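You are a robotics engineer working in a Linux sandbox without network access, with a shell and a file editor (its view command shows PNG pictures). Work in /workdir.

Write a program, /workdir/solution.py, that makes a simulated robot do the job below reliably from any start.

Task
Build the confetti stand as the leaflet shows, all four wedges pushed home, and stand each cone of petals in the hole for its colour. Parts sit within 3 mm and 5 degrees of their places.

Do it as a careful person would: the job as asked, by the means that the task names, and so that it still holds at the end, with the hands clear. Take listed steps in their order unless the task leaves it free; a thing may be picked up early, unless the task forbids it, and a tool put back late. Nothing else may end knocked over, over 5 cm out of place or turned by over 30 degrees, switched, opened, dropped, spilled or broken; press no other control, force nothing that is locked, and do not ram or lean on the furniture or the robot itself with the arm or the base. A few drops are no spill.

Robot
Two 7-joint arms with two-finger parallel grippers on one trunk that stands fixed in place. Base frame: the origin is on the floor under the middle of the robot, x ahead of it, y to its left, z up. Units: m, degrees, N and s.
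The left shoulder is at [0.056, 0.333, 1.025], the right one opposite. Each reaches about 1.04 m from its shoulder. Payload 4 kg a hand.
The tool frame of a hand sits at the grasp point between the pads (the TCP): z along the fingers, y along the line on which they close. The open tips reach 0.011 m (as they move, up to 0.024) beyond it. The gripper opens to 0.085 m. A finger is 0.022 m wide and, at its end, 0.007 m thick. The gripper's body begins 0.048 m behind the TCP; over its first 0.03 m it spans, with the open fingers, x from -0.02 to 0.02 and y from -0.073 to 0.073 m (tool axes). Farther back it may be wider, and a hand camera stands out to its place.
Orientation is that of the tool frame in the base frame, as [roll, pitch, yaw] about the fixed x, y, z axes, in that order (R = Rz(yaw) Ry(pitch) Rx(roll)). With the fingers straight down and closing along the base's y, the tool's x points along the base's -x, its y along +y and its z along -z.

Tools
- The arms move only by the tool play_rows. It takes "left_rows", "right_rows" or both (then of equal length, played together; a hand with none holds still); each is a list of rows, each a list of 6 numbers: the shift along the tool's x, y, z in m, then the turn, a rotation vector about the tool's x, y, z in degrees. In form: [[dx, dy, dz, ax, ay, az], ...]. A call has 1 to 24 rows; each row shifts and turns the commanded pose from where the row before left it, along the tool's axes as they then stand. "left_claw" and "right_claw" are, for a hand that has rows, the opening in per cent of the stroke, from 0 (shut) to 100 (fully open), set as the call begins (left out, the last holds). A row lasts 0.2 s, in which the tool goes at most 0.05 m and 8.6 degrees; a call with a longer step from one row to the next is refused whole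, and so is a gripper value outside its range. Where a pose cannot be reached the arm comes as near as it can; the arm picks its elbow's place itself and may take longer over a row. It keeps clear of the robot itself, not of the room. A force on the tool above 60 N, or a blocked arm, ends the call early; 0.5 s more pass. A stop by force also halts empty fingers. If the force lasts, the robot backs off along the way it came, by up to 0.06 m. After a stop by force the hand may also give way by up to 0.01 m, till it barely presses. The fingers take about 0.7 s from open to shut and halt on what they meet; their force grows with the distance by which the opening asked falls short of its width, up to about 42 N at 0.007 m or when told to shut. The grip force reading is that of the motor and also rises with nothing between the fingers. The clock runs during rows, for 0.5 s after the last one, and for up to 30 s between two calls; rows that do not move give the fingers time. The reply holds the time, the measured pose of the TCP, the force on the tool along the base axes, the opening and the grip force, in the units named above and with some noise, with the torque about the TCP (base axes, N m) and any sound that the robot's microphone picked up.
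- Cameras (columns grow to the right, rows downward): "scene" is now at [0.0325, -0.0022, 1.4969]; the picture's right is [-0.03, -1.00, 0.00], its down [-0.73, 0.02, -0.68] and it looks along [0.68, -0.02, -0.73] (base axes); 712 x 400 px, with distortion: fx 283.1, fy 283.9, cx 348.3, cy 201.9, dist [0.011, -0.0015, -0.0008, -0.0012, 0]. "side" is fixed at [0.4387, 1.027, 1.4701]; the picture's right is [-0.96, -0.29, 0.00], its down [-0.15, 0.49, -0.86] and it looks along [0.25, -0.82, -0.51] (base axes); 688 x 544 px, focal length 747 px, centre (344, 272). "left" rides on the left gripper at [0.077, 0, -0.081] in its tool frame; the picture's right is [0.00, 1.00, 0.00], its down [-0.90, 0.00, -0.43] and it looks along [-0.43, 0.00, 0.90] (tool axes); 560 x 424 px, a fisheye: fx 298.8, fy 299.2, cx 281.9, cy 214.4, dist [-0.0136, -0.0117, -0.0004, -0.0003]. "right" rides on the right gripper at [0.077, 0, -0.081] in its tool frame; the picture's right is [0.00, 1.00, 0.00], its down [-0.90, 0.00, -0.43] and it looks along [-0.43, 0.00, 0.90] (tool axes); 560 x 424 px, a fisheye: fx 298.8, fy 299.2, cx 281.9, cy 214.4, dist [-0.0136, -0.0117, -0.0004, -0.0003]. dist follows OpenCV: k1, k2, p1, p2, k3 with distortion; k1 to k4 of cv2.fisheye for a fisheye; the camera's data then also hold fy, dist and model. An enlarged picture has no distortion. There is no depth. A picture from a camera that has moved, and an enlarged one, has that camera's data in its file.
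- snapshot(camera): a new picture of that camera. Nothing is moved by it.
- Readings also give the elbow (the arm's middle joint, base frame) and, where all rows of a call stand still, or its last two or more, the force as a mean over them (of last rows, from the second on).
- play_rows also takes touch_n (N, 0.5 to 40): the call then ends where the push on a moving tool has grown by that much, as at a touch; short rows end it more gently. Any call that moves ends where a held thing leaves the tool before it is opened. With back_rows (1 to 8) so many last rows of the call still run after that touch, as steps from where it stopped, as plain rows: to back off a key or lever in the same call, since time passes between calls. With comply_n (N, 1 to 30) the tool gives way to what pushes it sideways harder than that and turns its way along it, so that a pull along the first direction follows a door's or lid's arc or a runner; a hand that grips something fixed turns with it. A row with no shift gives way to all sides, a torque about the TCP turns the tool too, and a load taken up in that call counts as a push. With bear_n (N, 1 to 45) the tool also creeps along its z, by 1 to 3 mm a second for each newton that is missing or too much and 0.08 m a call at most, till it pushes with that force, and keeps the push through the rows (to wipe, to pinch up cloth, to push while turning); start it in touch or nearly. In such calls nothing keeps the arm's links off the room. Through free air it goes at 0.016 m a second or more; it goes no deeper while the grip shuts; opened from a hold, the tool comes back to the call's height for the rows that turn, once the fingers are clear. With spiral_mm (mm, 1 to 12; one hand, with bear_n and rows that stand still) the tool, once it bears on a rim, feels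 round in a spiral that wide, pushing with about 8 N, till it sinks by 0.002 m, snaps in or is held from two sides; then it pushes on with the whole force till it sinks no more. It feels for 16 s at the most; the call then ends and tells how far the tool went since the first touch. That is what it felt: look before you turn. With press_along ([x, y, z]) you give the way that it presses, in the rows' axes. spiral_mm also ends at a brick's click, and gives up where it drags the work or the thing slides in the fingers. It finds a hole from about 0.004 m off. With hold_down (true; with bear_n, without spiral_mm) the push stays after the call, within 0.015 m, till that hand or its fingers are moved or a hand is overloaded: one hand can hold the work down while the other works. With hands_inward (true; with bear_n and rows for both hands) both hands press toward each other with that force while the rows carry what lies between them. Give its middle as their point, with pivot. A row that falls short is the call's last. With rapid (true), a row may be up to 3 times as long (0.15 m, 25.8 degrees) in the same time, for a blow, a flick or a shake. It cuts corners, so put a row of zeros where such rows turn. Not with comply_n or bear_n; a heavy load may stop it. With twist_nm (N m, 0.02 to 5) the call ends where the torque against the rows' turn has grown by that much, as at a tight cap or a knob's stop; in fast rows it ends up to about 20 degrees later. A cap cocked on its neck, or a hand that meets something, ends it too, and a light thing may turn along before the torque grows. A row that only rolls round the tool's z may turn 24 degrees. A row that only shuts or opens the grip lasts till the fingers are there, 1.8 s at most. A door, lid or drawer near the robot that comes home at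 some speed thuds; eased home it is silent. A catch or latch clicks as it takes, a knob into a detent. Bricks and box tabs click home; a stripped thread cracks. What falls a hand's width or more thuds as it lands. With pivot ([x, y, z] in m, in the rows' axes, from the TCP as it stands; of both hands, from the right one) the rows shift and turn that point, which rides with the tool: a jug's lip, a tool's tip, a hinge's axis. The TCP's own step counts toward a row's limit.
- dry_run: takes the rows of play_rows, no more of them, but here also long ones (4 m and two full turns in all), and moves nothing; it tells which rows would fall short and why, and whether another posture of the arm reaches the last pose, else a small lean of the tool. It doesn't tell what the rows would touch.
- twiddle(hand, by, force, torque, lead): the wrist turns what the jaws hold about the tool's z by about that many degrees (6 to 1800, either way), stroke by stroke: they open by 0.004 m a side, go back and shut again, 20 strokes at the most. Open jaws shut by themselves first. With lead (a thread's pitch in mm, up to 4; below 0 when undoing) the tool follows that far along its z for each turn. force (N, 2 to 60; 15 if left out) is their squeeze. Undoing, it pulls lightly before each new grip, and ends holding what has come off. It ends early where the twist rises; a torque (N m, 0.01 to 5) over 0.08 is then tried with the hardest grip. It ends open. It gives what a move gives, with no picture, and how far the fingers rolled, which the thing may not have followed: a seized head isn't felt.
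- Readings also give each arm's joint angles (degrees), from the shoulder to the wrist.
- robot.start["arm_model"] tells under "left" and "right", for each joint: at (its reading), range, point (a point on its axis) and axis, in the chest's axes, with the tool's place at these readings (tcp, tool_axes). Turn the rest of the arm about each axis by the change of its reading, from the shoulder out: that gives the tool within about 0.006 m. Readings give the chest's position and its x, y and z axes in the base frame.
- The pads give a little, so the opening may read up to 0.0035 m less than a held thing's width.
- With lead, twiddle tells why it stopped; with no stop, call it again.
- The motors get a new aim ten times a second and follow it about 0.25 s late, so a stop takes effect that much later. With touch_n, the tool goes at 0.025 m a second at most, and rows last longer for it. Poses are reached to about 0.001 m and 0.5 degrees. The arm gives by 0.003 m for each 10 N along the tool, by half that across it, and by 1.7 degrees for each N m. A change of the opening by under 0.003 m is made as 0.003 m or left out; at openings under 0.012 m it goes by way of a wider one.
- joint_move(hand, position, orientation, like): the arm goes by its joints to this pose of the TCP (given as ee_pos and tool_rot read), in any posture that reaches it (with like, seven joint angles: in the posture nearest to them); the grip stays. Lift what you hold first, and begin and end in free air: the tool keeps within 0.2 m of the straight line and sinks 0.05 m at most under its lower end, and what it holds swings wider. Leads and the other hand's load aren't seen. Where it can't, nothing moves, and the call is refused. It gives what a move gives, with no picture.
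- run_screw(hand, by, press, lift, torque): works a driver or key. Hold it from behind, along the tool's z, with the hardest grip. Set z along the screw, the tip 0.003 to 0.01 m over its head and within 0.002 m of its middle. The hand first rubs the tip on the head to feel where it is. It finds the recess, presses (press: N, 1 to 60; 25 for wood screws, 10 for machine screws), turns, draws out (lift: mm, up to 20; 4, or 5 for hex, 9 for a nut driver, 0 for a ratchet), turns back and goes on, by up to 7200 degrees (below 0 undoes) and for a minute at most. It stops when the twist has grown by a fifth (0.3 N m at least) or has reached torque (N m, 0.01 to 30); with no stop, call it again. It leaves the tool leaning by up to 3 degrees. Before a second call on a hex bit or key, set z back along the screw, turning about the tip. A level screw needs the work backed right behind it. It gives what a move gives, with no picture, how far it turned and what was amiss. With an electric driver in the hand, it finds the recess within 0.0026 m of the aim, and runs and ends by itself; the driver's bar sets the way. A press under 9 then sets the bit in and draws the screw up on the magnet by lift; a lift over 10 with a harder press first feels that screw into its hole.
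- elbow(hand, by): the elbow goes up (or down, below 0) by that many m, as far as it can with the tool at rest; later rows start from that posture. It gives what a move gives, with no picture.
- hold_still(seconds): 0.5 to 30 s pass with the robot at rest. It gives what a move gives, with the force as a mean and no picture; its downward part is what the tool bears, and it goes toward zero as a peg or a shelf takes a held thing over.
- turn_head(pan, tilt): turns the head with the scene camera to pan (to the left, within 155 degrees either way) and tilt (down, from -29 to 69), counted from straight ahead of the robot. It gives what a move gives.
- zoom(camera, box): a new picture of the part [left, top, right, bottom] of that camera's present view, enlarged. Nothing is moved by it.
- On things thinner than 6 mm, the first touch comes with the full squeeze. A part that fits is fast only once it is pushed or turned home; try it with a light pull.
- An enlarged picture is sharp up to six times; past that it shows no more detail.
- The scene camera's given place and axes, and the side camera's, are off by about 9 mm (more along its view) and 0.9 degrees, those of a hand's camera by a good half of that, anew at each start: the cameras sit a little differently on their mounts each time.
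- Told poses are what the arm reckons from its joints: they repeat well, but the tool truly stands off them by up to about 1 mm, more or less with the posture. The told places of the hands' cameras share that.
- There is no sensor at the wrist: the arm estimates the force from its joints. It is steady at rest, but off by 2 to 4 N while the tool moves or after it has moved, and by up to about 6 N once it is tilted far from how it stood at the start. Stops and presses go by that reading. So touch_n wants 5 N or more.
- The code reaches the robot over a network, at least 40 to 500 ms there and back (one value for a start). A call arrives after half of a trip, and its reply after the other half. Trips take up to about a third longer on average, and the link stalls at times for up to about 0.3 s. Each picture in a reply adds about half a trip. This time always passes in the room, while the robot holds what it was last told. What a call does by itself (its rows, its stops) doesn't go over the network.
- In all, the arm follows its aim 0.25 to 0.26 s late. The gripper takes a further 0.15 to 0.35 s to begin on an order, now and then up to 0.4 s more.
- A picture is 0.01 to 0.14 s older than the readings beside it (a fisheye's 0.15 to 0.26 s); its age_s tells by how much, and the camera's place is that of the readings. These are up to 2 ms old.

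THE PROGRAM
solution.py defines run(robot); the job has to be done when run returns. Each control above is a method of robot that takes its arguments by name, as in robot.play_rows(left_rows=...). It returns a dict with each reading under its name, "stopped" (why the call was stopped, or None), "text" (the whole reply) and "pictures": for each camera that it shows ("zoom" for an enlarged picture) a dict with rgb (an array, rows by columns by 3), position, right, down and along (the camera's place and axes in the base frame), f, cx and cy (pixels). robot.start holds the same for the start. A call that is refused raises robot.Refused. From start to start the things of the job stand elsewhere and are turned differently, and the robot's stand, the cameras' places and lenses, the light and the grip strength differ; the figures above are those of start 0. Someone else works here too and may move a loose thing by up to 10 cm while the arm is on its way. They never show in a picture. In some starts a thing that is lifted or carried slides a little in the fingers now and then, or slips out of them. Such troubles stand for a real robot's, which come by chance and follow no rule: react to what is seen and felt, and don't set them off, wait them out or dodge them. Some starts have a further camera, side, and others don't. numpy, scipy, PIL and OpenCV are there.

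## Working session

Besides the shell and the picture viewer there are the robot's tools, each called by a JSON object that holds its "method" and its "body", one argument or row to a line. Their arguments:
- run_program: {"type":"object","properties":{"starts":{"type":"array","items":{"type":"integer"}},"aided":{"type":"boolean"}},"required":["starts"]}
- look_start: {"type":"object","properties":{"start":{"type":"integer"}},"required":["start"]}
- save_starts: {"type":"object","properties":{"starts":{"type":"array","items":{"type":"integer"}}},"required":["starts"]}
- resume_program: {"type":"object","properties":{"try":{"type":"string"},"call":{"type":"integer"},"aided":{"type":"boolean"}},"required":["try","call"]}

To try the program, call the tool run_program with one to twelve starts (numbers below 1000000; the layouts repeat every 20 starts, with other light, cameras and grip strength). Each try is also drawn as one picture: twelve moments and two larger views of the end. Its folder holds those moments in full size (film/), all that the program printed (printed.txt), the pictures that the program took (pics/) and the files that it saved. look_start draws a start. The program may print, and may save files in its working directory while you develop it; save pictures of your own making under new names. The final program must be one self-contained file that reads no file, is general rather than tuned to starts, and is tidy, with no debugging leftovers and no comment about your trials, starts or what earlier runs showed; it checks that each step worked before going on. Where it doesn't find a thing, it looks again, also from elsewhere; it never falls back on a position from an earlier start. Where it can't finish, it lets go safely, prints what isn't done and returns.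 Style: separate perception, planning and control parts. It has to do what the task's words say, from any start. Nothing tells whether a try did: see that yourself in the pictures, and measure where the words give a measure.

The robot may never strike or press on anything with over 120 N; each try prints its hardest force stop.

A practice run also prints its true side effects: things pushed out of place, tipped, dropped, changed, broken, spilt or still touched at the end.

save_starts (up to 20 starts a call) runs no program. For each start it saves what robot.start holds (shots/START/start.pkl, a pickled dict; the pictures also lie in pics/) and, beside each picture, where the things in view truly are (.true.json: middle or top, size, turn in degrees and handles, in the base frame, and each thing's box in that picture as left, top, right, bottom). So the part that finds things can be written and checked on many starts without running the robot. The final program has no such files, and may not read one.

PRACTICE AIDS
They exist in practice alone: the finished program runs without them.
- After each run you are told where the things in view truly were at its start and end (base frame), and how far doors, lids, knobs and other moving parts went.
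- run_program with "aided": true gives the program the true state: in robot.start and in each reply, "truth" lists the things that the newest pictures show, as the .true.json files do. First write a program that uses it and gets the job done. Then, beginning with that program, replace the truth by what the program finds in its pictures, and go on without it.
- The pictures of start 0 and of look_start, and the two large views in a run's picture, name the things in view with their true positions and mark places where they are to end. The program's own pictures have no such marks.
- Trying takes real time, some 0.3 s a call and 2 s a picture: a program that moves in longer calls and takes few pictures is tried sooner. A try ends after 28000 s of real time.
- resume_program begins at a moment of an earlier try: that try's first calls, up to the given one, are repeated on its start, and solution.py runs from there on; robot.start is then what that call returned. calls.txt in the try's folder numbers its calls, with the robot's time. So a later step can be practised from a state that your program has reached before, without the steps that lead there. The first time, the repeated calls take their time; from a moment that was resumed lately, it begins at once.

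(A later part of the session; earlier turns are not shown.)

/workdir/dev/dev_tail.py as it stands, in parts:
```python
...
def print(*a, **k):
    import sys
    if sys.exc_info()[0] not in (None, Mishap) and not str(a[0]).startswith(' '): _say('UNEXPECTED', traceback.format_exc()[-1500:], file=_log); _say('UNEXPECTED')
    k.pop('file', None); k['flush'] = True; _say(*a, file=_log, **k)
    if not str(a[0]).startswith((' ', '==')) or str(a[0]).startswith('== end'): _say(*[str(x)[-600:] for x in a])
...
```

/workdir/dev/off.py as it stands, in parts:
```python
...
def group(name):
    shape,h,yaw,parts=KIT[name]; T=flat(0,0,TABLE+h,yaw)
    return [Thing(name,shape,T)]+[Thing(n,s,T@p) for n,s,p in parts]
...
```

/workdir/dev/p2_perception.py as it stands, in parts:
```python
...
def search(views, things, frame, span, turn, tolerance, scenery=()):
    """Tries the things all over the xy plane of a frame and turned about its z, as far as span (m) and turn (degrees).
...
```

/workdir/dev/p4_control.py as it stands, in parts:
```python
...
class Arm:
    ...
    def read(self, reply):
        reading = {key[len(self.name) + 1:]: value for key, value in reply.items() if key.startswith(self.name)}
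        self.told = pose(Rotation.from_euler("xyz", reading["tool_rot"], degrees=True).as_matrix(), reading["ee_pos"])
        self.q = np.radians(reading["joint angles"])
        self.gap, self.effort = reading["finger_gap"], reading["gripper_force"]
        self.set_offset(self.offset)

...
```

```bash
cd /workdir/dev; cat p5_bench.py; cat dev_tail.py
```

```text
# ======================================================================================
# Keeping track of the things
# ======================================================================================

SLIDING_IN_HAND = (4, 0.5, 4, 0.7, 4, 0.7)           # spreads for Freedom
ARM_ADRIFT = (1.2, 1.2, 1.2, 0.1, 0.1, 0.1)
FIRM_IN_HAND = (0.3, 0.15, 0.3, 0.15, 0.3, 0.15)
IN_PLACE = (0.5, 0.4, 0.2, 0.25, 0.1, 0.2)
NEAR, WIDE, DRIFTED = (2, 1.3, 0.8), (5, 3, 1.5, 0.8), (1.5, 0.8)   # how far (mm) the rounds of a fit look for edges
SEEN = 0.45                                          # the share of its edges by which a thing counts as seen


def around(point, half):
    return np.asarray(point) + half * np.vstack([np.eye(3), -np.eye(3)])


def surroundings(things, margin):
    """Points that span the things with a level margin."""
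    corners = np.vstack([thing.corners for thing in things])
    return np.vstack([corners + (x, y, 0) for x in (-margin, margin) for y in (-margin, margin)])


class Bench:
    """Where the things are, in groups that stand together, and the looks that keep this up to date."""

    def __init__(self, robot):
        self.things, self.groups = [], []
        self.machine = Machine(robot, self.things)

    def add(self, group):
        self.things += group
        self.groups.append(group)
        return group

    def named(self, name):
        return [thing for thing in self.things if thing.name == name]

    def group_of(self, thing):
        return next(group for group in self.groups if thing in group)

    def regroup(self, thing, carrier=None):
        """From now on the thing stands with the carrier, or alone."""
        self.group_of(thing).remove(thing)
        self.groups[:] = [group for group in self.groups if group]
        if carrier is None:
            self.groups.append([thing])
        else:
            self.group_of(carrier).append(thing)

    def others(self, things):
        return [thing for thing in self.things if thing not in things and not thing.lost]

    def present(self, thing):
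        """The thing's group without those that are lost."""
        return [other for other in self.group_of(thing) if not other.lost]

    def views(self, cameras, *regions):
        views = [self.machine.zoom(camera, region) for camera in cameras for region in regions]
        return [view for view in views if view is not None]

    def hover(self, target, distance, downs=(80, 65, 50)):
        """Brings the camera of a free hand to where it sees the target. Returns a list with that camera, or without."""
        machine = self.machine
        for arm in machine.arms[::1 if target[1] > 0 else -1]:
            choices = [(heading, down, distance) for down in downs for heading in (0, -35, 35, -70, 70)]
            T = None if arm.held else machine.planner.viewpoint(arm, target, choices)
            if T is not None and machine.reach(arm, T, rest=3):
                return [arm.name]
        return []

    def find_kit(self, turn):
        """Finds the carriers with their parts, if turned by less than turn, and calibrates the cameras on two of them."""
        machine, table = self.machine, self.machine.zoom("scene", TABLE_AREA)
        groups = {}
        for name, (shape, height, heading, parts) in KIT.items():
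            level = flat(0, 0, TABLE + height, heading)
            group = [Thing(name, shape, level)] + [Thing(part, form, level @ place) for part, form, place in parts]
            if locate([table], group, TABLE_SPOTS, 0.16, turn, 0.008, spread=(20, 20, 8, 0.8, 0.8, 5)) < 0.3:
                raise Mishap(f"the {name} is not to be seen")
            T = group[0].T
            move_all(group, flat(T[0, 3], T[1, 3], level[2, 3], yaw_of(T)) @ inverse(T))
            groups[name] = group
        self.things.clear()
        self.groups.clear()
        for group in groups.values():
            self.add(group)

        pair = [groups["carrier"], groups["base"]]
        region = np.vstack([thing.corners for group in pair for thing in group])
        views = [machine.zoom("scene", region)]
        for arm, sign in ((machine.right, 1), (machine.left, -1)):
            for heading, down in ((70, 62), (30, 88), (-15, 72)):
                if any(machine.reach(arm, looking(region.mean(0), sign * heading, down, distance), rest=3)
                       for distance in (0.36, 0.40, 0.44)):
                    views += self.views([arm.name], region)
            machine.home(arm)
        mounts, share = calibrate(views, pair, self.things)
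        if share < 0.6 or min(sum(view.camera == arm.name for view in views) for arm in machine.arms) < 2:
            raise Mishap("the cameras' pictures don't agree")
        machine.mounts.update(mounts)
        for group in self.groups:
            if group not in pair and not self.refind(group, 0.09, 25):
                raise Mishap(f"the {group[0].name} is not where it was")

    def find_wedges(self, count):
        """Finds the wedges that lie on the table; those that don't show count as lost."""
        spots = wedge_spots(self.machine.zoom("scene", TABLE_AREA), self.things)[:count + 4]
        for _ in range(count):
            wedge = Thing("wedge", WEDGE, shift(z=TABLE))
            wedge.lost_at = np.array([0.6, -0.28, TABLE])
            while spots and wedge.lost:
                spot = spots.pop(0)
                if locate(self.views(["scene"], around(spot, 0.03)), [wedge], [spot], 0.012, 180, 0.002,
                          self.others([])) > 0.7:
                    wedge.lost_at = None
            self.add([wedge])

    def refind(self, group, span, turn, cameras=("scene",)):
        """Looks for a group of things near where it was, and returns whether it is seen."""
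        known, before = [thing for thing in group if not thing.lost], [thing.T for thing in group]
        views = self.views(cameras, surroundings(known, span))
        staying = overall(adjust(views, known, [sliding(known, ON_TABLE)], self.others(known), NEAR)), known[0].T
        for view in views:
            view.explain(self.others(group))
        tolerance = np.clip(known[0].shape.radius / 15, 0.0025, 0.006)
        moved = locate(views, known, [known[0].middle], span, turn, tolerance, self.others(known)) - 0.02, known[0].T
        share, T = max(staying, moved, key=lambda fit: fit[0])
        move = T @ inverse(before[group.index(known[0])]) if share > SEEN else np.eye(4)
        for thing, frame in zip(group, before):
            thing.T = move @ frame
        return share > SEEN

    def review(self):
        """Looks over all that no hand holds, follows what has been moved, and seeks what is lost."""
        for group in self.groups:
            first = group[0]
            if first.name not in RESTS and not self.refind(group, 0.12, 45) and len(group) > 1:
                self.refind(group, 0.12, 45, ["scene", *self.hover(first.middle, 0.4)])
        lost = [thing for thing in self.things if thing.lost]
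        for thing in lost:
            self.retrace(thing)
        held = [arm.held for arm in self.machine.arms]
        for group in [group for group in self.groups if group[0].name != "base" and group[0] not in held + lost]:
            parts = [thing for thing in group if thing.name in RESTS and thing not in lost]
            if parts:
                views = self.views(["scene"], surroundings(group, 0.02))
                support = adjust(views, parts, [sliding(parts, ON_TABLE)], self.others([]), NEAR)
                for part, (share, count) in support.items():
                    part.lost_at = part.middle if count > 60 and share < SEEN else None
        for thing in [thing for thing in self.things if thing.lost and thing not in lost]:
            self.retrace(thing)

    def retrace(self, thing):
        """Looks for a lost thing near where it was last, and then near where it was taken from."""
        before = thing.T
        for thing.T in [before] + [thing.origin] * (thing.origin is not None and thing.origin is not before):
            if self.seek_wedge(thing) if thing.name == "wedge" else self.seek(thing):
                thing.lost_at = None
                if misplacement(thing, before).max() > 3 * MM:
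                    self.regroup(thing)
                return
        thing.T = before

    def seek(self, thing):
        """Looks for a plate or a cone in all the ways it may have come to lie, from the head and from above."""
        scenery, radius, standing = self.others([thing]), thing.shape.radius, thing.T
        way = thing.lost_at - thing.middle
        spot = thing.middle + way * min(0.5, 0.06 / (np.linalg.norm(way[:2]) + MM))
        region = around(spot, radius + 0.12)
        region[:, 2] = np.clip(region[:, 2], TABLE, TABLE + 0.2)
        views = self.views(["scene"], region)
        cameras = self.hover(np.r_[spot[:2], TABLE + 0.04], 0.42)
        views += self.views(cameras, region)
        for view in views:
            view.explain(scenery, thing.paint)
        tolerance = min(0.006, radius / 18)
        if locate_fallen(views, thing, [standing], thing.middle, 0.02, 10, tolerance / 2, scenery, ANYHOW) < 0.65:
            starts = [flat(0, 0, TABLE + rise, yaw_of(standing)) @ thing.shape.resting(up)
                      for up in RESTS[thing.name] for rise in (0.002, 0.018)] + [standing]
            if locate_fallen(views, thing, starts, spot, 0.14, 180, tolerance, scenery, ANYHOW, 0.76) < 0.5:
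                return False
        views = self.views(["scene", *cameras], surroundings([thing], 0.01))
        adjust(views, [thing], [sliding([thing], ANYHOW)], scenery, NEAR)
        if misplacement(thing, thing.laid).max() < 3.5 * MM:
            thing.T = thing.laid
        return thing.name != "sign" or face_sign(views[::-1], thing, scenery)

    def seek_wedge(self, wedge):
        """Looks for a wedge by its colour, from the head and then from above, and checks how it lies from close by."""
        scenery, last = self.others([wedge]), wedge.T

        def lying(views, spot):
            starts = [shift(z=spot[2] - 0.007) @ WEDGE.resting(up) for up in RESTS["wedge"]]
            return locate_fallen(views, wedge, [*starts, last], spot, 0.012, 180, 0.002, scenery, ON_TABLE)

        for place in [None, wedge.lost_at[:2], *TABLE_SPOTS]:
            cameras = ["scene"] if place is None else self.hover(np.r_[place, TABLE], 0.4)
            for view in self.views(cameras, TABLE_AREA if place is None else around(np.r_[place, TABLE], 0.22)):
                for spot in wedge_spots(view, scenery)[:4]:
                    region = around(spot, 0.03)
                    views = self.views(["scene"], region)
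                    views += self.views(self.hover(spot, 0.22), region)
                    share, level = lying(views, spot), wedge.T
                    askew = overall(adjust(views, [wedge], [sliding([wedge], ANYHOW)], scenery, WIDE))
                    if askew < share + 0.08:
                        wedge.T = level
                    if max(share, askew) > 0.55:
                        return True
        return False

    def measure(self, views, things, hand=None, free=(), slid=False):
        """Fits the things to the views, and with them where each hand truly is and how it holds its part.

        Free things may have left their group a little; with slid, a held part may be anywhere on the pads.
        As the edges of thin plates are easily mistaken for each other, the best of several fits is kept.
        """
        arms = [arm for arm in self.machine.arms
                if arm is hand or arm.held in things or any(view.camera == arm.name for view in views)]
        tools = {arm: Thing("tool", None, arm.T) for arm in arms}
        held = {arm.held: arm for arm in arms if arm.held in things}
        groups = [group for group in self.groups if group[0] not in held and any(thing in things for thing in group)]
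        expected = {item: item.T for item in [*views, *self.things, *tools.values()]}
        fits = []

        def put(poses):
            for item, T in poses.items():
                item.T = T

        def fit(reaches, apiece=False):
            freedoms = [Freedom([thing], (2, 2, 2, 1, 1, 1)) for thing in free]
            for arm, tool in tools.items():
                load = [arm.held] if arm.held in held else []
                freedoms.append(Freedom(load, SLIDING_IN_HAND if slid else FIRM_IN_HAND, tool))
                freedoms.append(Freedom([tool, *load, *(view for view in views if view.camera == arm.name)], ARM_ADRIFT, tool))
                freedoms[-1].moved = inverse(arm.told) @ tool.T
            for group in groups:
                freedoms.append(sliding(group, (4, 4, 0.1, 0, 0, 2 if len(group) > 1 else 5)))
                freedoms += [Freedom([thing], IN_PLACE) for thing in group[1:] if thing in things]
            if apiece:
                matches = [match for view in views for body in bodies for match in matches_alone(
                    view, body, self.others([]), 0 if body[0] in held and held[body[0]].name == view.camera else 0.008)]
                adjust(views, things, freedoms, [], (10, 5, 2.5, 1.2), matches or [])
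            support = adjust(views, things, freedoms, self.others([]), reaches)
            score = sum(count * (share - 0.4) for share, count in support.values())
            fits.append((score - 10 * len(fits), support, {item: item.T for item in expected}))
            fits.sort(key=lambda entry: -entry[0])

        bodies = [[part] for part in held] + [[thing for thing in group if thing in things] for group in groups]
        for start in ((NEAR,), (WIDE,), (DRIFTED, True)):
            put(expected)
            fit(*start)
        for part, arm in held.items() if slid else ():
            put(expected)
            own = [view for view in views if view.camera == arm.name] or views
            pads, span = arm.T @ pose(rot_x(90)), min(0.02, part.shape.radius / 3)
            move_all([part], search(views, [part], pads, span, 20, 0.002, self.others([part]))[0][1])
            fit(DRIFTED, True)
        put(fits[0][2])
        for arm, tool in tools.items():
            if arm.held in held:
                arm.grip = inverse(tool.T) @ arm.held.T
            arm.set_offset(tool.T @ inverse(arm.told))
        return fits[0][1]


# ================= development harness (not part of the final program) =================
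import pickle, time, traceback, io, os
np.set_printoptions(suppress=True, precision=2, linewidth=200)
_T0 = time.time()
_log = open('log.txt', 'w'); _say = print
def print(*a, **k):
    import sys
    if sys.exc_info()[0] not in (None, Mishap) and not str(a[0]).startswith(' '): _say('UNEXPECTED', traceback.format_exc()[-1500:], file=_log); _say('UNEXPECTED')
    k.pop('file', None); k['flush'] = True; _say(*a, file=_log, **k)
    if not str(a[0]).startswith((' ', '==')) or str(a[0]).startswith('== end'): _say(*[str(x)[-600:] for x in a])
def _six(T): return np.r_[T[:3, 3] * 1000, np.degrees(rotvec(T[:3, :3]))].round(1)
class _Proxy:
    def __init__(s, robot, n=0):
        s.last = robot.start
        s._r, s.n, s.start, s.Refused, s.truth, s.t = robot, n, robot.start, robot.Refused, None, 0
    def __getattr__(s, name):
        f = getattr(s._r, name)
        def call(**k):
            s.n += 1
            try: r = f(**k)
            except s.Refused as e:
                s.n -= 1; print('  REFUSED', name, str(e)[:300]); raise
            if name == 'play_rows':
                with open('moves.pkl', 'ab') as o: pickle.dump((k, {a: b for a, b in s.last.items() if a.startswith(('left', 'right'))}, {a: b for a, b in r.items() if a.startswith(('left', 'right', 'stopped'))}), o)
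            if 'left_ee_pos' in r: s.last = r
            if r.get('truth'): s.truth = r['truth']
            s.t = r.get('time', s.t)
            if name in ('play_rows', 'joint_move', 'hold_still') and VERBOSE:
                h = k.get('hand') or ('left' if 'left_rows' in k else 'right')
                extra = [l for l in r['text'].split('\n') if l and not l.startswith(('left_', 'right_', 'chest', 'head', 'time', 'left joints', 'right joints'))]
                opts = {a: (round(b, 1) if isinstance(b, float) else b) for a, b in k.items() if not a.endswith('rows') and name == 'play_rows'}
                print(f"  #{s.n} t={r['time']:.0f} {name[:5]} {h[0]} n={len(k.get(h + '_rows', []))} {opts or ''} p={(np.array(r[h + '_ee_pos']) * 1000).round(1)} F={np.array(r[h + '_ft_force'])} M={np.array(r[h + '_wrist_torque'])} gap={r[h + '_finger_gap'] * 1000:.1f}/{r[h + '_gripper_force']} q={np.round(r[h + '_joint angles']).astype(int)}", (r['stopped'] or '')[:90], ' | '.join(e for e in extra if not e.startswith('stopped in'))[:200])
            return r
        return call
def _draw(v, things, scenery):
    im = v.rgb[:, :, ::-1].copy()
    im = np.clip(255 * (im / max(60., np.percentile(im, 98))) ** 0.7, 0, 255).astype(np.uint8)
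    for t in things:
        for u in visible_edges(v, t, [*things, *scenery], 500)[1]:
            cv2.circle(im, tuple(np.round(u * 16).astype(int).tolist()), 7, (0, 255, 0), -1, cv2.LINE_AA, 4)
    return cv2.resize(im, (im.shape[1] * 400 // im.shape[0], 400), interpolation=cv2.INTER_AREA)
_measure = Bench.measure
def _measure_logged(self, views, things, *a, **k):
    n = self.machine.robot.n
    if DUMP: _dump((self, views, things, a, k), f'm{n:04d}.pkl')
    before = [t.T for t in things]
    s = _measure(self, views, things, *a, **k)
    print(f'  MEASURE #{n}', [v.camera[0] for v in views], *[f'{t.name}:{s[t][0]:.2f}/{s[t][1]}{_six(inverse(b) @ t.T) if apart(b, t.T)[0] > 4e-4 or apart(b, t.T)[1] > .3 else ""}' for t, b in zip(things, before) if s[t][1] and (t.name != 'cone' or len(things) < 4 or s[t][0] < .5 or apart(b, t.T)[0] > 1e-3)],
          *[f'off{x.name[0]}{((x.T - x.told)[:3, 3] * 1000).round(1)}' for x in self.machine.arms])
    if views: cv2.imwrite(f'm{n:04d}.jpg', np.hstack([_draw(v, things, self.things) for v in views]), [cv2.IMWRITE_JPEG_QUALITY, 88])
    return s
Bench.measure = _measure_logged
_zoom = Machine.zoom
def _zoom_logged(self, *a, **k):
    v = _zoom(self, *a, **k)
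    if DUMP and v is not None and self.robot.n < 60: pickle.dump(v.__dict__, open(f'v{self.robot.n:04d}.pkl', 'wb'))
    return v
Machine.zoom = _zoom_logged
_calibrate = calibrate
def calibrate(*a):
    m, s = _calibrate(*a); print('  calibrated', round(s, 2), {k: _six(v) for k, v in m.items()}, [_six(g[0].T) for g in a[1]]); return m, s
_misplacement = misplacement
def misplacement(thing, seat):
    m = _misplacement(thing, seat); print('  misplacement', thing.name, m * 1000, _six(inverse(seat) @ thing.T)); return m
def _shapes(): return {k: v for k, v in globals().items() if isinstance(v, Shape)}
def _grips(): return {f'grip:{n}:{i}': g for n, h in HANDLING.items() for i, g in enumerate([u[1] for u in h.uses] + h.spares)}
class _P(pickle.Pickler):
    def persistent_id(s, o):
        if isinstance(o, _Proxy): return 'robot'
        if isinstance(o, Shape): return next((k for k, v in _shapes().items() if v is o), None)
        if isinstance(o, Grip): return next((k for k, v in _grips().items() if v is o), None)
        if isinstance(o, type) and o.__name__ == 'Refused': return 'refused'
        if isinstance(o, type) and globals().get(o.__name__) is o and o.__name__ in _OWN: return 'class:' + o.__name__
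_OWN = [k for k, v in list(globals().items()) if isinstance(v, type) and v.__module__ == Thing.__module__]
def _dump(o, f):
    with open(f, 'wb') as h: _P(h).dump(o)
def _load(f, robot=None):
    class U(pickle.Unpickler):
        def persistent_load(s, k):
            if k == 'refused': return getattr(robot, 'Refused', KeyError)
            return robot if k == 'robot' else _grips()[k] if k.startswith('grip:') else globals()[k.replace('class:', '')]
    return U(open(f, 'rb')).load()
def _state(job):
    return ' '.join(f'{t.name}{"?" * t.lost}{_six(t.T).tolist()}' for t in job.bench.things)
def _truth(job):
    r = job.machine.robot
    if r.truth: pickle.dump((r.truth, [(t.name, t.T) for t in job.bench.things]), open(f'tr{r.n:04d}.pkl', 'wb'))
_step = Job.step
def _step_logged(self, title):
    r = self.machine.robot
    print(f'== {title} at call {r.n} t={r.t:.0f} real={time.time() - _T0:.0f}', flush=True)
    _dump(self, f'ck{r.n:04d}.pkl'); _truth(self)
    if STOP and title.startswith(STOP): raise KeyboardInterrupt
    r.title = title
    return _step(self, title)
Job.step = _step_logged
def _traced(cls, name, say=lambda r: r):
    f = getattr(cls, name)
    def g(self, *a, **k):
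        t = time.time(); r = f(self, *a, **k)
        print(f'  {name.upper()}', *[getattr(x[0] if isinstance(x, list) and x else x, 'name', '') for x in a], say(r), f'({time.time() - t:.0f}s)'); return r
    setattr(cls, name, g)
for _n in ('refind', 'seek', 'seek_wedge'): _traced(Bench, _n)
for _n in ('pick', 'pick_to_pass'): _traced(Planner, _n, lambda r: r and (r[0].name, _six(r[1].T), _six(r[3])))
_recover = Job.recover
def _recover_logged(self):
    r = self.machine.robot
    _dump(self, f'rc{r.n:04d}.pkl')
    before = {t: t.T for t in self.bench.things}
    _recover(self)
    print('  RECOVERED', *[f'{t.name}{"?" * t.lost}{_six(t.T)} moved {apart(b, t.T)[0] * 1000:.0f}' for t, b in before.items() if t.lost or apart(b, t.T)[0] > 0.002]); _truth(self)
Job.recover = _recover_logged
_fallen = locate_fallen
def locate_fallen(views, thing, starts, *a):
    global _NF
    _NF += 1
    if DUMP: _dump((views, thing, starts, a), f'f{_NF:04d}.pkl')
    t = time.time(); s = _fallen(views, thing, starts, *a)
    print('  FALLEN', _NF, thing.name, round(s, 2), _six(thing.T), [v.camera for v in views], f'({time.time() - t:.0f}s)')
    if views: cv2.imwrite(f'f{_NF:04d}.jpg', np.hstack([_draw(v, [thing], []) for v in views]), [cv2.IMWRITE_JPEG_QUALITY, 88])
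    return s
_NF = 0
def run(robot):
    if RESUME:
        p = _Proxy(robot, int(RESUME[-8:-4])); job = _load('/workdir/runs/' + RESUME, p)
        for a in job.machine.arms: a.read(robot.start)
    else:
        p = _Proxy(robot); job = Job(p)
    p.job = job
    try: (EXPERIMENT or Job.run)(job)
    except KeyboardInterrupt: pass
    except Exception as e: print(' ' + traceback.format_exc()); print('FAILED', repr(e))
    print('  STATE', _state(job)); _dump(job, f'end{p.n:04d}.pkl'); _truth(job)
    print(f'== end t={p.t:.0f} calls={p.n} real={time.time() - _T0:.0f} left: {len(job.missing())}')
```

```bash
cd /workdir; grep -n "MEASURE #5[2-5]\|== cone" runs/026_start33/log.txt | cut -c1-700; grep -h "MEASURE" runs/026_start33/log.txt | tail -2 | cut -c1-800
```

```text
35:  MEASURE #52 ['s', 'r', 'l'] side:0.89/183[ 2.  -0.5  2.2  0.1 -0.2  0.3] base:0.64/244[ 0.2 -1.9 -0.  -0.   0.   0.1] offl[-0.6  0.4  3.3] offr[ 1.5 -0.1  1.8]
328:== cone 1 from the right on the upper shelf at call 398 t=732 real=1144
349:== cone 2 from the right on the upper shelf at call 420 t=775 real=1187
367:== cone 3 from the right on the upper shelf at call 439 t=810 real=1228
390:== cone 4 from the right on the upper shelf at call 463 t=852 real=1274
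409:== cone 5 from the right on the upper shelf at call 483 t=889 real=1315
427:== cone 1 from the right on the lower shelf at call 502 t=923 real=1354
444:  MEASURE #521 ['s', 'l'] base:0.91/219 side:0.87/266 rail:1.00/456[-0.5  0.   0.1 -0.1 -0.  -0. ] shelf:0.92/184 shelf:0.71/404 wedge:1.00/13[-0.4  0.1  0.  -0.  -0.  -0.1] wedge:0.94/309[ 0.  -0.1  0.  -0.2 -0.1 -0.5] offl[0.2 0.3 1.2] offr[0. 0. 0.]
445:== cone 2 from the right on the lower shelf at call 521 t=957 real=1388
448:  MEASURE #524 ['s', 'l'] tray:0.79/363 offl[ 1.   0.4 -1.6] offr[0. 0. 0.]
457:  MEASURE #534 ['s', 'l'] cone:0.95/196[-0.2  0.2 -1.1  0.5  1.3  0.2] shelf:0.65/433 offl[-0.1 -0.2  0.3] offr[0. 0. 0.]
462:  MEASURE #540 ['s', 'l'] base:0.90/210 side:0.90/104[ 0.4 -0.1  0.1  0.1  0.  -0. ] side:0.88/177 rail:0.90/486 shelf:0.82/271 shelf:0.69/375 wedge:1.00/9[-0.4 -0.   0.  -0.  -0.  -0.1] wedge:0.88/173 wedge:1.00/54[-0.4 -0.2  0.1  0.  -0.  -0. ] wedge:0.94/74 cone:0.91/289[ 1.7  0.6  0.3 -1.5  4.8 -0.4] offl[0.1 0.2 0.9] offr[0. 0. 0.]
480:  MEASURE #558 ['s', 'r'] base:0.78/181 side:0.81/105 side:0.94/177 rail:1.00/371 shelf:0.80/213 shelf:0.71/392 wedge:0.89/9 wedge:0.89/184 wedge:1.00/53 wedge:1.00/74 cone:0.87/296[ 1.7  0.8  0.1 -1.4  4.5 -0.2] offl[0. 0. 0.] offr[-0.4  0.7 -0.4]
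  MEASURE #622 ['s', 'r'] base:0.79/182 side:0.84/104 side:0.95/177 rail:0.99/371 shelf:0.81/213 shelf:0.68/391 wedge:1.00/10 wedge:0.84/172 wedge:0.98/53 wedge:1.00/70 cone:0.86/296[ 1.9  1.  -0.1 -1.5  4.6 -0.3] offl[0. 0. 0.] offr[-0.3  0.7 -0.8]
  MEASURE #638 ['s', 'r'] base:0.79/182 side:0.80/105 side:0.94/177 rail:0.99/371 shelf:0.80/212 shelf:0.67/394 wedge:1.00/10 wedge:0.88/172 wedge:0.98/52 wedge:1.00/69 cone:0.85/296[ 1.9  1.  -0.1 -1.5  4.5 -0.3] offl[0. 0. 0.] offr[-0.5  0.8 -0.8]
```

View /workdir/runs/026_start33/m0558.jpg

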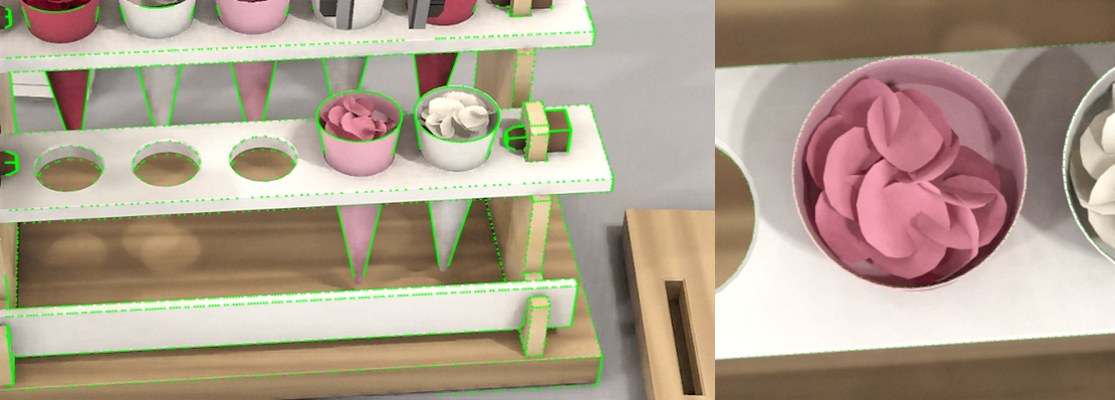

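View /workdir/runs/026_start33/m0540.jpg

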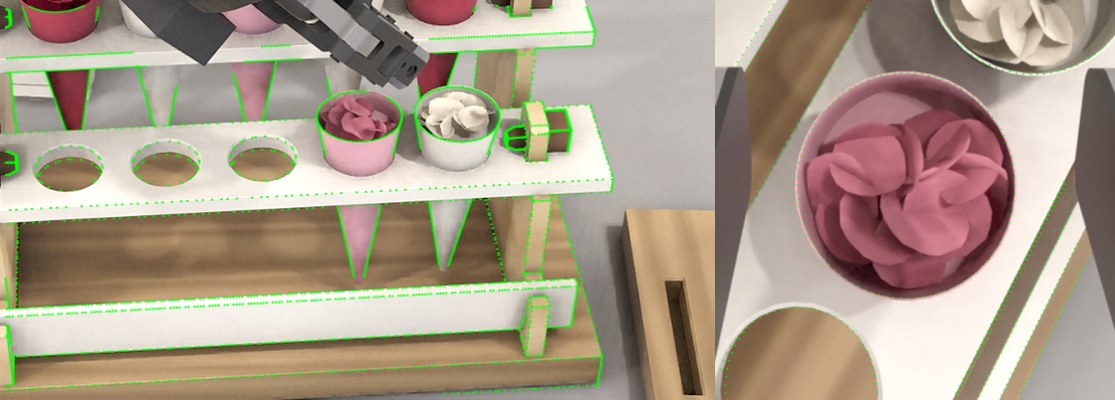

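```bash
cd /workdir; cat > dev/t25.py <<'E'
import re,sys,glob,numpy as np
rows=[]
for f in sorted(glob.glob(f'/workdir/runs/{sys.argv[1]}_start*/log.txt')):
    L=open(f).read().split('\n'); title=None; held=None; out=[]
    for l in L:
        if l.startswith('== '): title=l; held=None
        if title and 'cone' in title and 'MEASURE' in l:
            m=re.search(r"\] cone:([\d.]+)/(\d+)(\[[^\]]*\])? shelf",l)
            if m: held=np.array([float(x) for x in m.group(3)[1:-1].split()]) if m.group(3) else np.zeros(6); continue
            if ' base:' in l:
                ms=re.findall(r"cone:([\d.]+)/(\d+)(\[[^\]]*\])?",l)
                s=np.array([float(x) for x in ms[-1][2][1:-1].split()]) if ms and ms[-1][2] else np.zeros(6)
                out.append(f"{np.hypot(s[3],s[4]):.1f}")
                rows.append((np.hypot(s[3],s[4]),s,held,f[-22:-8],title[3:45]))
    print(f[-22:-8],' '.join(out))
for r in sorted(rows,key=lambda r:-r[0])[:22]: print(round(r[0],1),r[1],r[2],r[3],r[4])
E
python3 dev/t25.py 026; dev/lg 026_start33 | sed -n '/cone 2 from the right on the lower shelf at/,+18p' | cut -c1-200
```

```text
ns/026_start27 0.0 0.0 0.0 0.0 0.0 0.0 2.8 3.6 3.9 0.0 0.0
ns/026_start29 0.0 0.0 0.0 0.0 0.0 0.0 0.0 0.0 0.0 0.0 0.0
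ns/026_start30 0.0 0.0 0.0 0.0 0.0 0.0 2.8 3.0 2.5 0.0 0.0
ns/026_start31 0.0 0.0 0.0 0.0 0.0 1.4 2.7 2.7 2.2 2.1 0.0
ns/026_start32 0.0 0.0 2.5 0.0 0.0 1.1 0.0 1.1 0.1 0.0 0.0
ns/026_start33 0.0 0.0 0.0 1.7 0.0 0.0 5.0 4.7 4.8 4.8 4.8 4.8 4.7
ns/026_start34 0.0 0.0 4.0 0.0 3.7 0.0 0.0 0.0 0.0 0.0 0.0
ns/026_start35 0.0 0.1 0.0 0.0 0.0 0.0 0.0 0.4 0.0 5.7 4.3 0.0
ns/026_start36 0.0 2.3 2.9 0.0 0.0 0.0 0.0 0.0 0.0 0.0 0.0
ns/026_start37 0.0 0.0 0.0 0.0 0.1 0.2 2.4 1.3 3.8 0.0 0.1
5.7 [ 1.3  0.2 -0.4 -1.3  5.6 -0.1] [ 0.1  0.7 -1.8 -0.9  2.5  0.1] ns/026_start35 cone 5 from the right on the lower shelf a
5.0 [ 1.7  0.6  0.3 -1.5  4.8 -0.4] [-0.2  0.2 -1.1  0.5  1.3  0.2] ns/026_start33 cone 2 from the right on the lower shelf a
4.8 [ 1.8  1.  -0.1 -1.5  4.6 -0.2] [-0.2  0.2 -1.1  0.5  1.3  0.2] ns/026_start33 cone 2 from the right on the lower shelf a
4.8 [ 1.9  1.  -0.1 -1.5  4.6 -0.3] [-0.2  0.2 -1.1  0.5  1.3  0.2] ns/026_start33 cone 2 from the right on the lower shelf a
4.8 [ 1.9  1.  -0.1 -1.5  4.6 -0.3] [-0.2  0.2 -1.1  0.5  1.3  0.2] ns/026_start33 cone 2 from the right on the lower shelf a
4.8 [ 1.8  0.9 -0.  -1.4  4.6 -0.2] [-0.2  0.2 -1.1  0.5  1.3  0.2] ns/026_start33 cone 2 from the right on the lower shelf a
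4.7 [ 1.9  1.  -0.1 -1.5  4.5 -0.3] [-0.2  0.2 -1.1  0.5  1.3  0.2] ns/026_start33 cone 2 from the right on the lower shelf a
4.7 [ 1.7  0.8  0.1 -1.4  4.5 -0.2] [-0.2  0.2 -1.1  0.5  1.3  0.2] ns/026_start33 cone 2 from the right on the lower shelf a
4.3 [ 2.1  0.6  0.2 -1.2  4.1 -0.1] [ 0.1  0.7 -1.8 -0.9  2.5  0.1] ns/026_start35 cone 5 from the right on the lower shelf a
4.0 [ 1.1  0.8 -0.  -1.6  3.7  0.3] [-0.3 -0.2 -4.7 -3.5  3.7  0.2] ns/026_start34 cone 3 from the right on the upper shelf a
3.9 [-1.   1.3 -0.  -3.2 -2.2 -0.2] [-0.5 -0.4 -0.5 -0.1  2.   0.1] ns/026_start27 cone 4 from the right on the lower shelf a
3.8 [ 1.   0.8 -0.5 -1.4  3.5  0.2] [-0.6 -0.  -0.2  0.1  1.1  0.2] ns/026_start37 cone 4 from the right on the lower shelf a
3.7 [ 0.6  1.   0.2 -3.1  2.  -0.1] [-0.   0.5 -0.1  0.1  0.5  0.2] ns/026_start34 cone 5 from the right on the upper shelf a
3.6 [ 0.9  0.4  1.1 -0.3  3.6  0.3] [-1.7 -0.4  1.   0.1  1.6  0. ] ns/026_start27 cone 3 from the right on the lower shelf a
3.0 [ 0.3 -0.2  1.   1.4  2.6 -0.3] [-0.7 -0.4  0.9  0.2  1.4  0.2] ns/026_start30 cone 3 from the right on the lower shelf a
2.9 [ 1.5  0.1 -0.5  1.1  2.7 -0.5] [ 0.7  0.2 -2.2 -0.7  0.8  0.1] ns/026_start36 cone 3 from the right on the upper shelf a
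2.8 [ 0.6  0.4  0.7 -0.5  2.8  0.2] [-0.7 -0.6 -0.4 -0.9  2.7  0.1] ns/026_start30 cone 2 from the right on the lower shelf a
2.8 [ 0.2 -0.7  0.8  2.1  1.8 -0.1] [-0.1 -0.2 -0.3  0.4  1.  -0. ] ns/026_start27 cone 2 from the right on the lower shelf a
2.7 [ 0.9 -0.6  0.3  1.6  2.2 -0.2] [-0.1  0.3 -0.6 -2.1  2.2  0.1] ns/026_start31 cone 2 from the right on the lower shelf a
2.7 [-0.2 -0.8  0.6  2.5  1.  -0.2] [0.4 0.3 1.8 0.9 2.3 0.2] ns/026_start31 cone 3 from the right on the lower shelf a
2.5 [ 0.9  0.7 -0.3 -1.2  2.2 -0.4] [ 0.6  0.6 -2.  -0.5  1.5  0. ] ns/026_start32 cone 3 from the right on the upper shelf a
2.5 [ 1.  -0.2 -0.6  0.9  2.3  0. ] [-0.8 -0.2  0.4  0.4  1.4  0.1] ns/026_start30 cone 4 from the right on the lower shelf a
== cone 2 from the right on the lower shelf at call 521 t=957 real=1388
 PICK cone ('left', array([-2.6, 4.5, 6.1, 132.4, -76.4, 48.2]), array([698.1, 286.4, 856.9, 0. , -0.2, -0.2])) (1s)
 #522 t=965 l n=16 {'claw': 62.4} p=[695.8 290.7 911.] F=[-0.1 -1.2 2.5] gap=53.5/0.1 q=[-20 45 -10 80 138 -51 -80] 
 MEASURE #524 ['s', 'l'] tray:0.79/363
 #525 t=967 l n=3 p=[695. 290.8 894.6] F=[-1.8 -0.9 1.3] gap=53.5/0.1 q=[-20 46 -10 81 137 -49 -78] 
 #526 t=970 l n=9 {'touch_n': 10} p=[693.9 290.5 864.] F=[-1.8 -1.1 -0.6] gap=53.5/0.1 q=[-20 49 -10 83 135 -46 -75] 
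 #527 t=971 l n=1 {'claw': 48.0} p=[694. 290.3 865.1] F=[-0.2 0.1 1.5] gap=41.7/1.4 q=[-20 49 -10 83 135 -46 -75] 
 #528 t=972 l n=1 p=[693.9 290.3 865.] F=[0.1 0.2 2.] gap=41.7/1.4 q=[-20 49 -10 83 135 -46 -75] 
 #529 t=972 l n=1 p=[693.8 290.4 864.9] F=[0.1 0.4 1.8] gap=41.7/2.0 q=[-20 49 -10 83 135 -46 -75] 
 #530 t=973 l n=1 p=[693.8 290.4 864.9] F=[-0.2 0.6 1.8] gap=41.7/1.9 q=[-20 49 -10 83 135 -46 -75] 
 #531 t=977 l n=15 p=[694.1 290.6 965.2] F=[-0.5 -0.2 0.1] gap=41.7/1.4 q=[-18 41 -7 77 139 -57 -86] 
 #532 t=982 l n=22 p=[760.1 -47.1 989.] F=[-0.2 -2.2 0.8] gap=41.7/2.2 q=[20 49 2 54 147 -47 -127] 
 MEASURE #534 ['s', 'l'] cone:0.95/196[-0.2 0.2 -1.1 0.5 1.3 0.2] shelf:0.65/433
 #535 t=985 l n=2 p=[760.9 -46.6 977.8] F=[-1.1 -0.7 -0.1] gap=41.7/2.0 q=[20 49 1 57 146 -44 -125] 
 #536 t=988 l n=13 p=[759.9 -47. 889.8] F=[-0.5 -0.3 1.7] gap=41.7/1.8 q=[18 54 -4 63 144 -33 -117] 
 #537 t=990 l n=1 {'claw': 55.3} p=[759.8 -46.8 890.1] F=[-1.1 -1.4 1.] gap=47.3/0.0 q=[18 54 -4 63 144 -33 -117] 
 #538 t=992 l n=6 p=[760.3 -46.9 941.1] F=[-0.2 -3.4 0.8] gap=47.3/0.1 q=[20 51 0 60 144 -39 -121] 
 MEASURE #540 ['s', 'l'] base:0.90/210 side:0.90/104[0.4 -0.1 0.1 0.1 0. -0.] side:0.88/177 rail:0.90/486 shelf:0.82/271 shelf:0.69/375 wedge:1.00/9[-0.4 -0. 0. -0. -0. -0.1] wedge:0.88/173 
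cone 2 from the right on the lower shelf: the cone does not sit in its place
```

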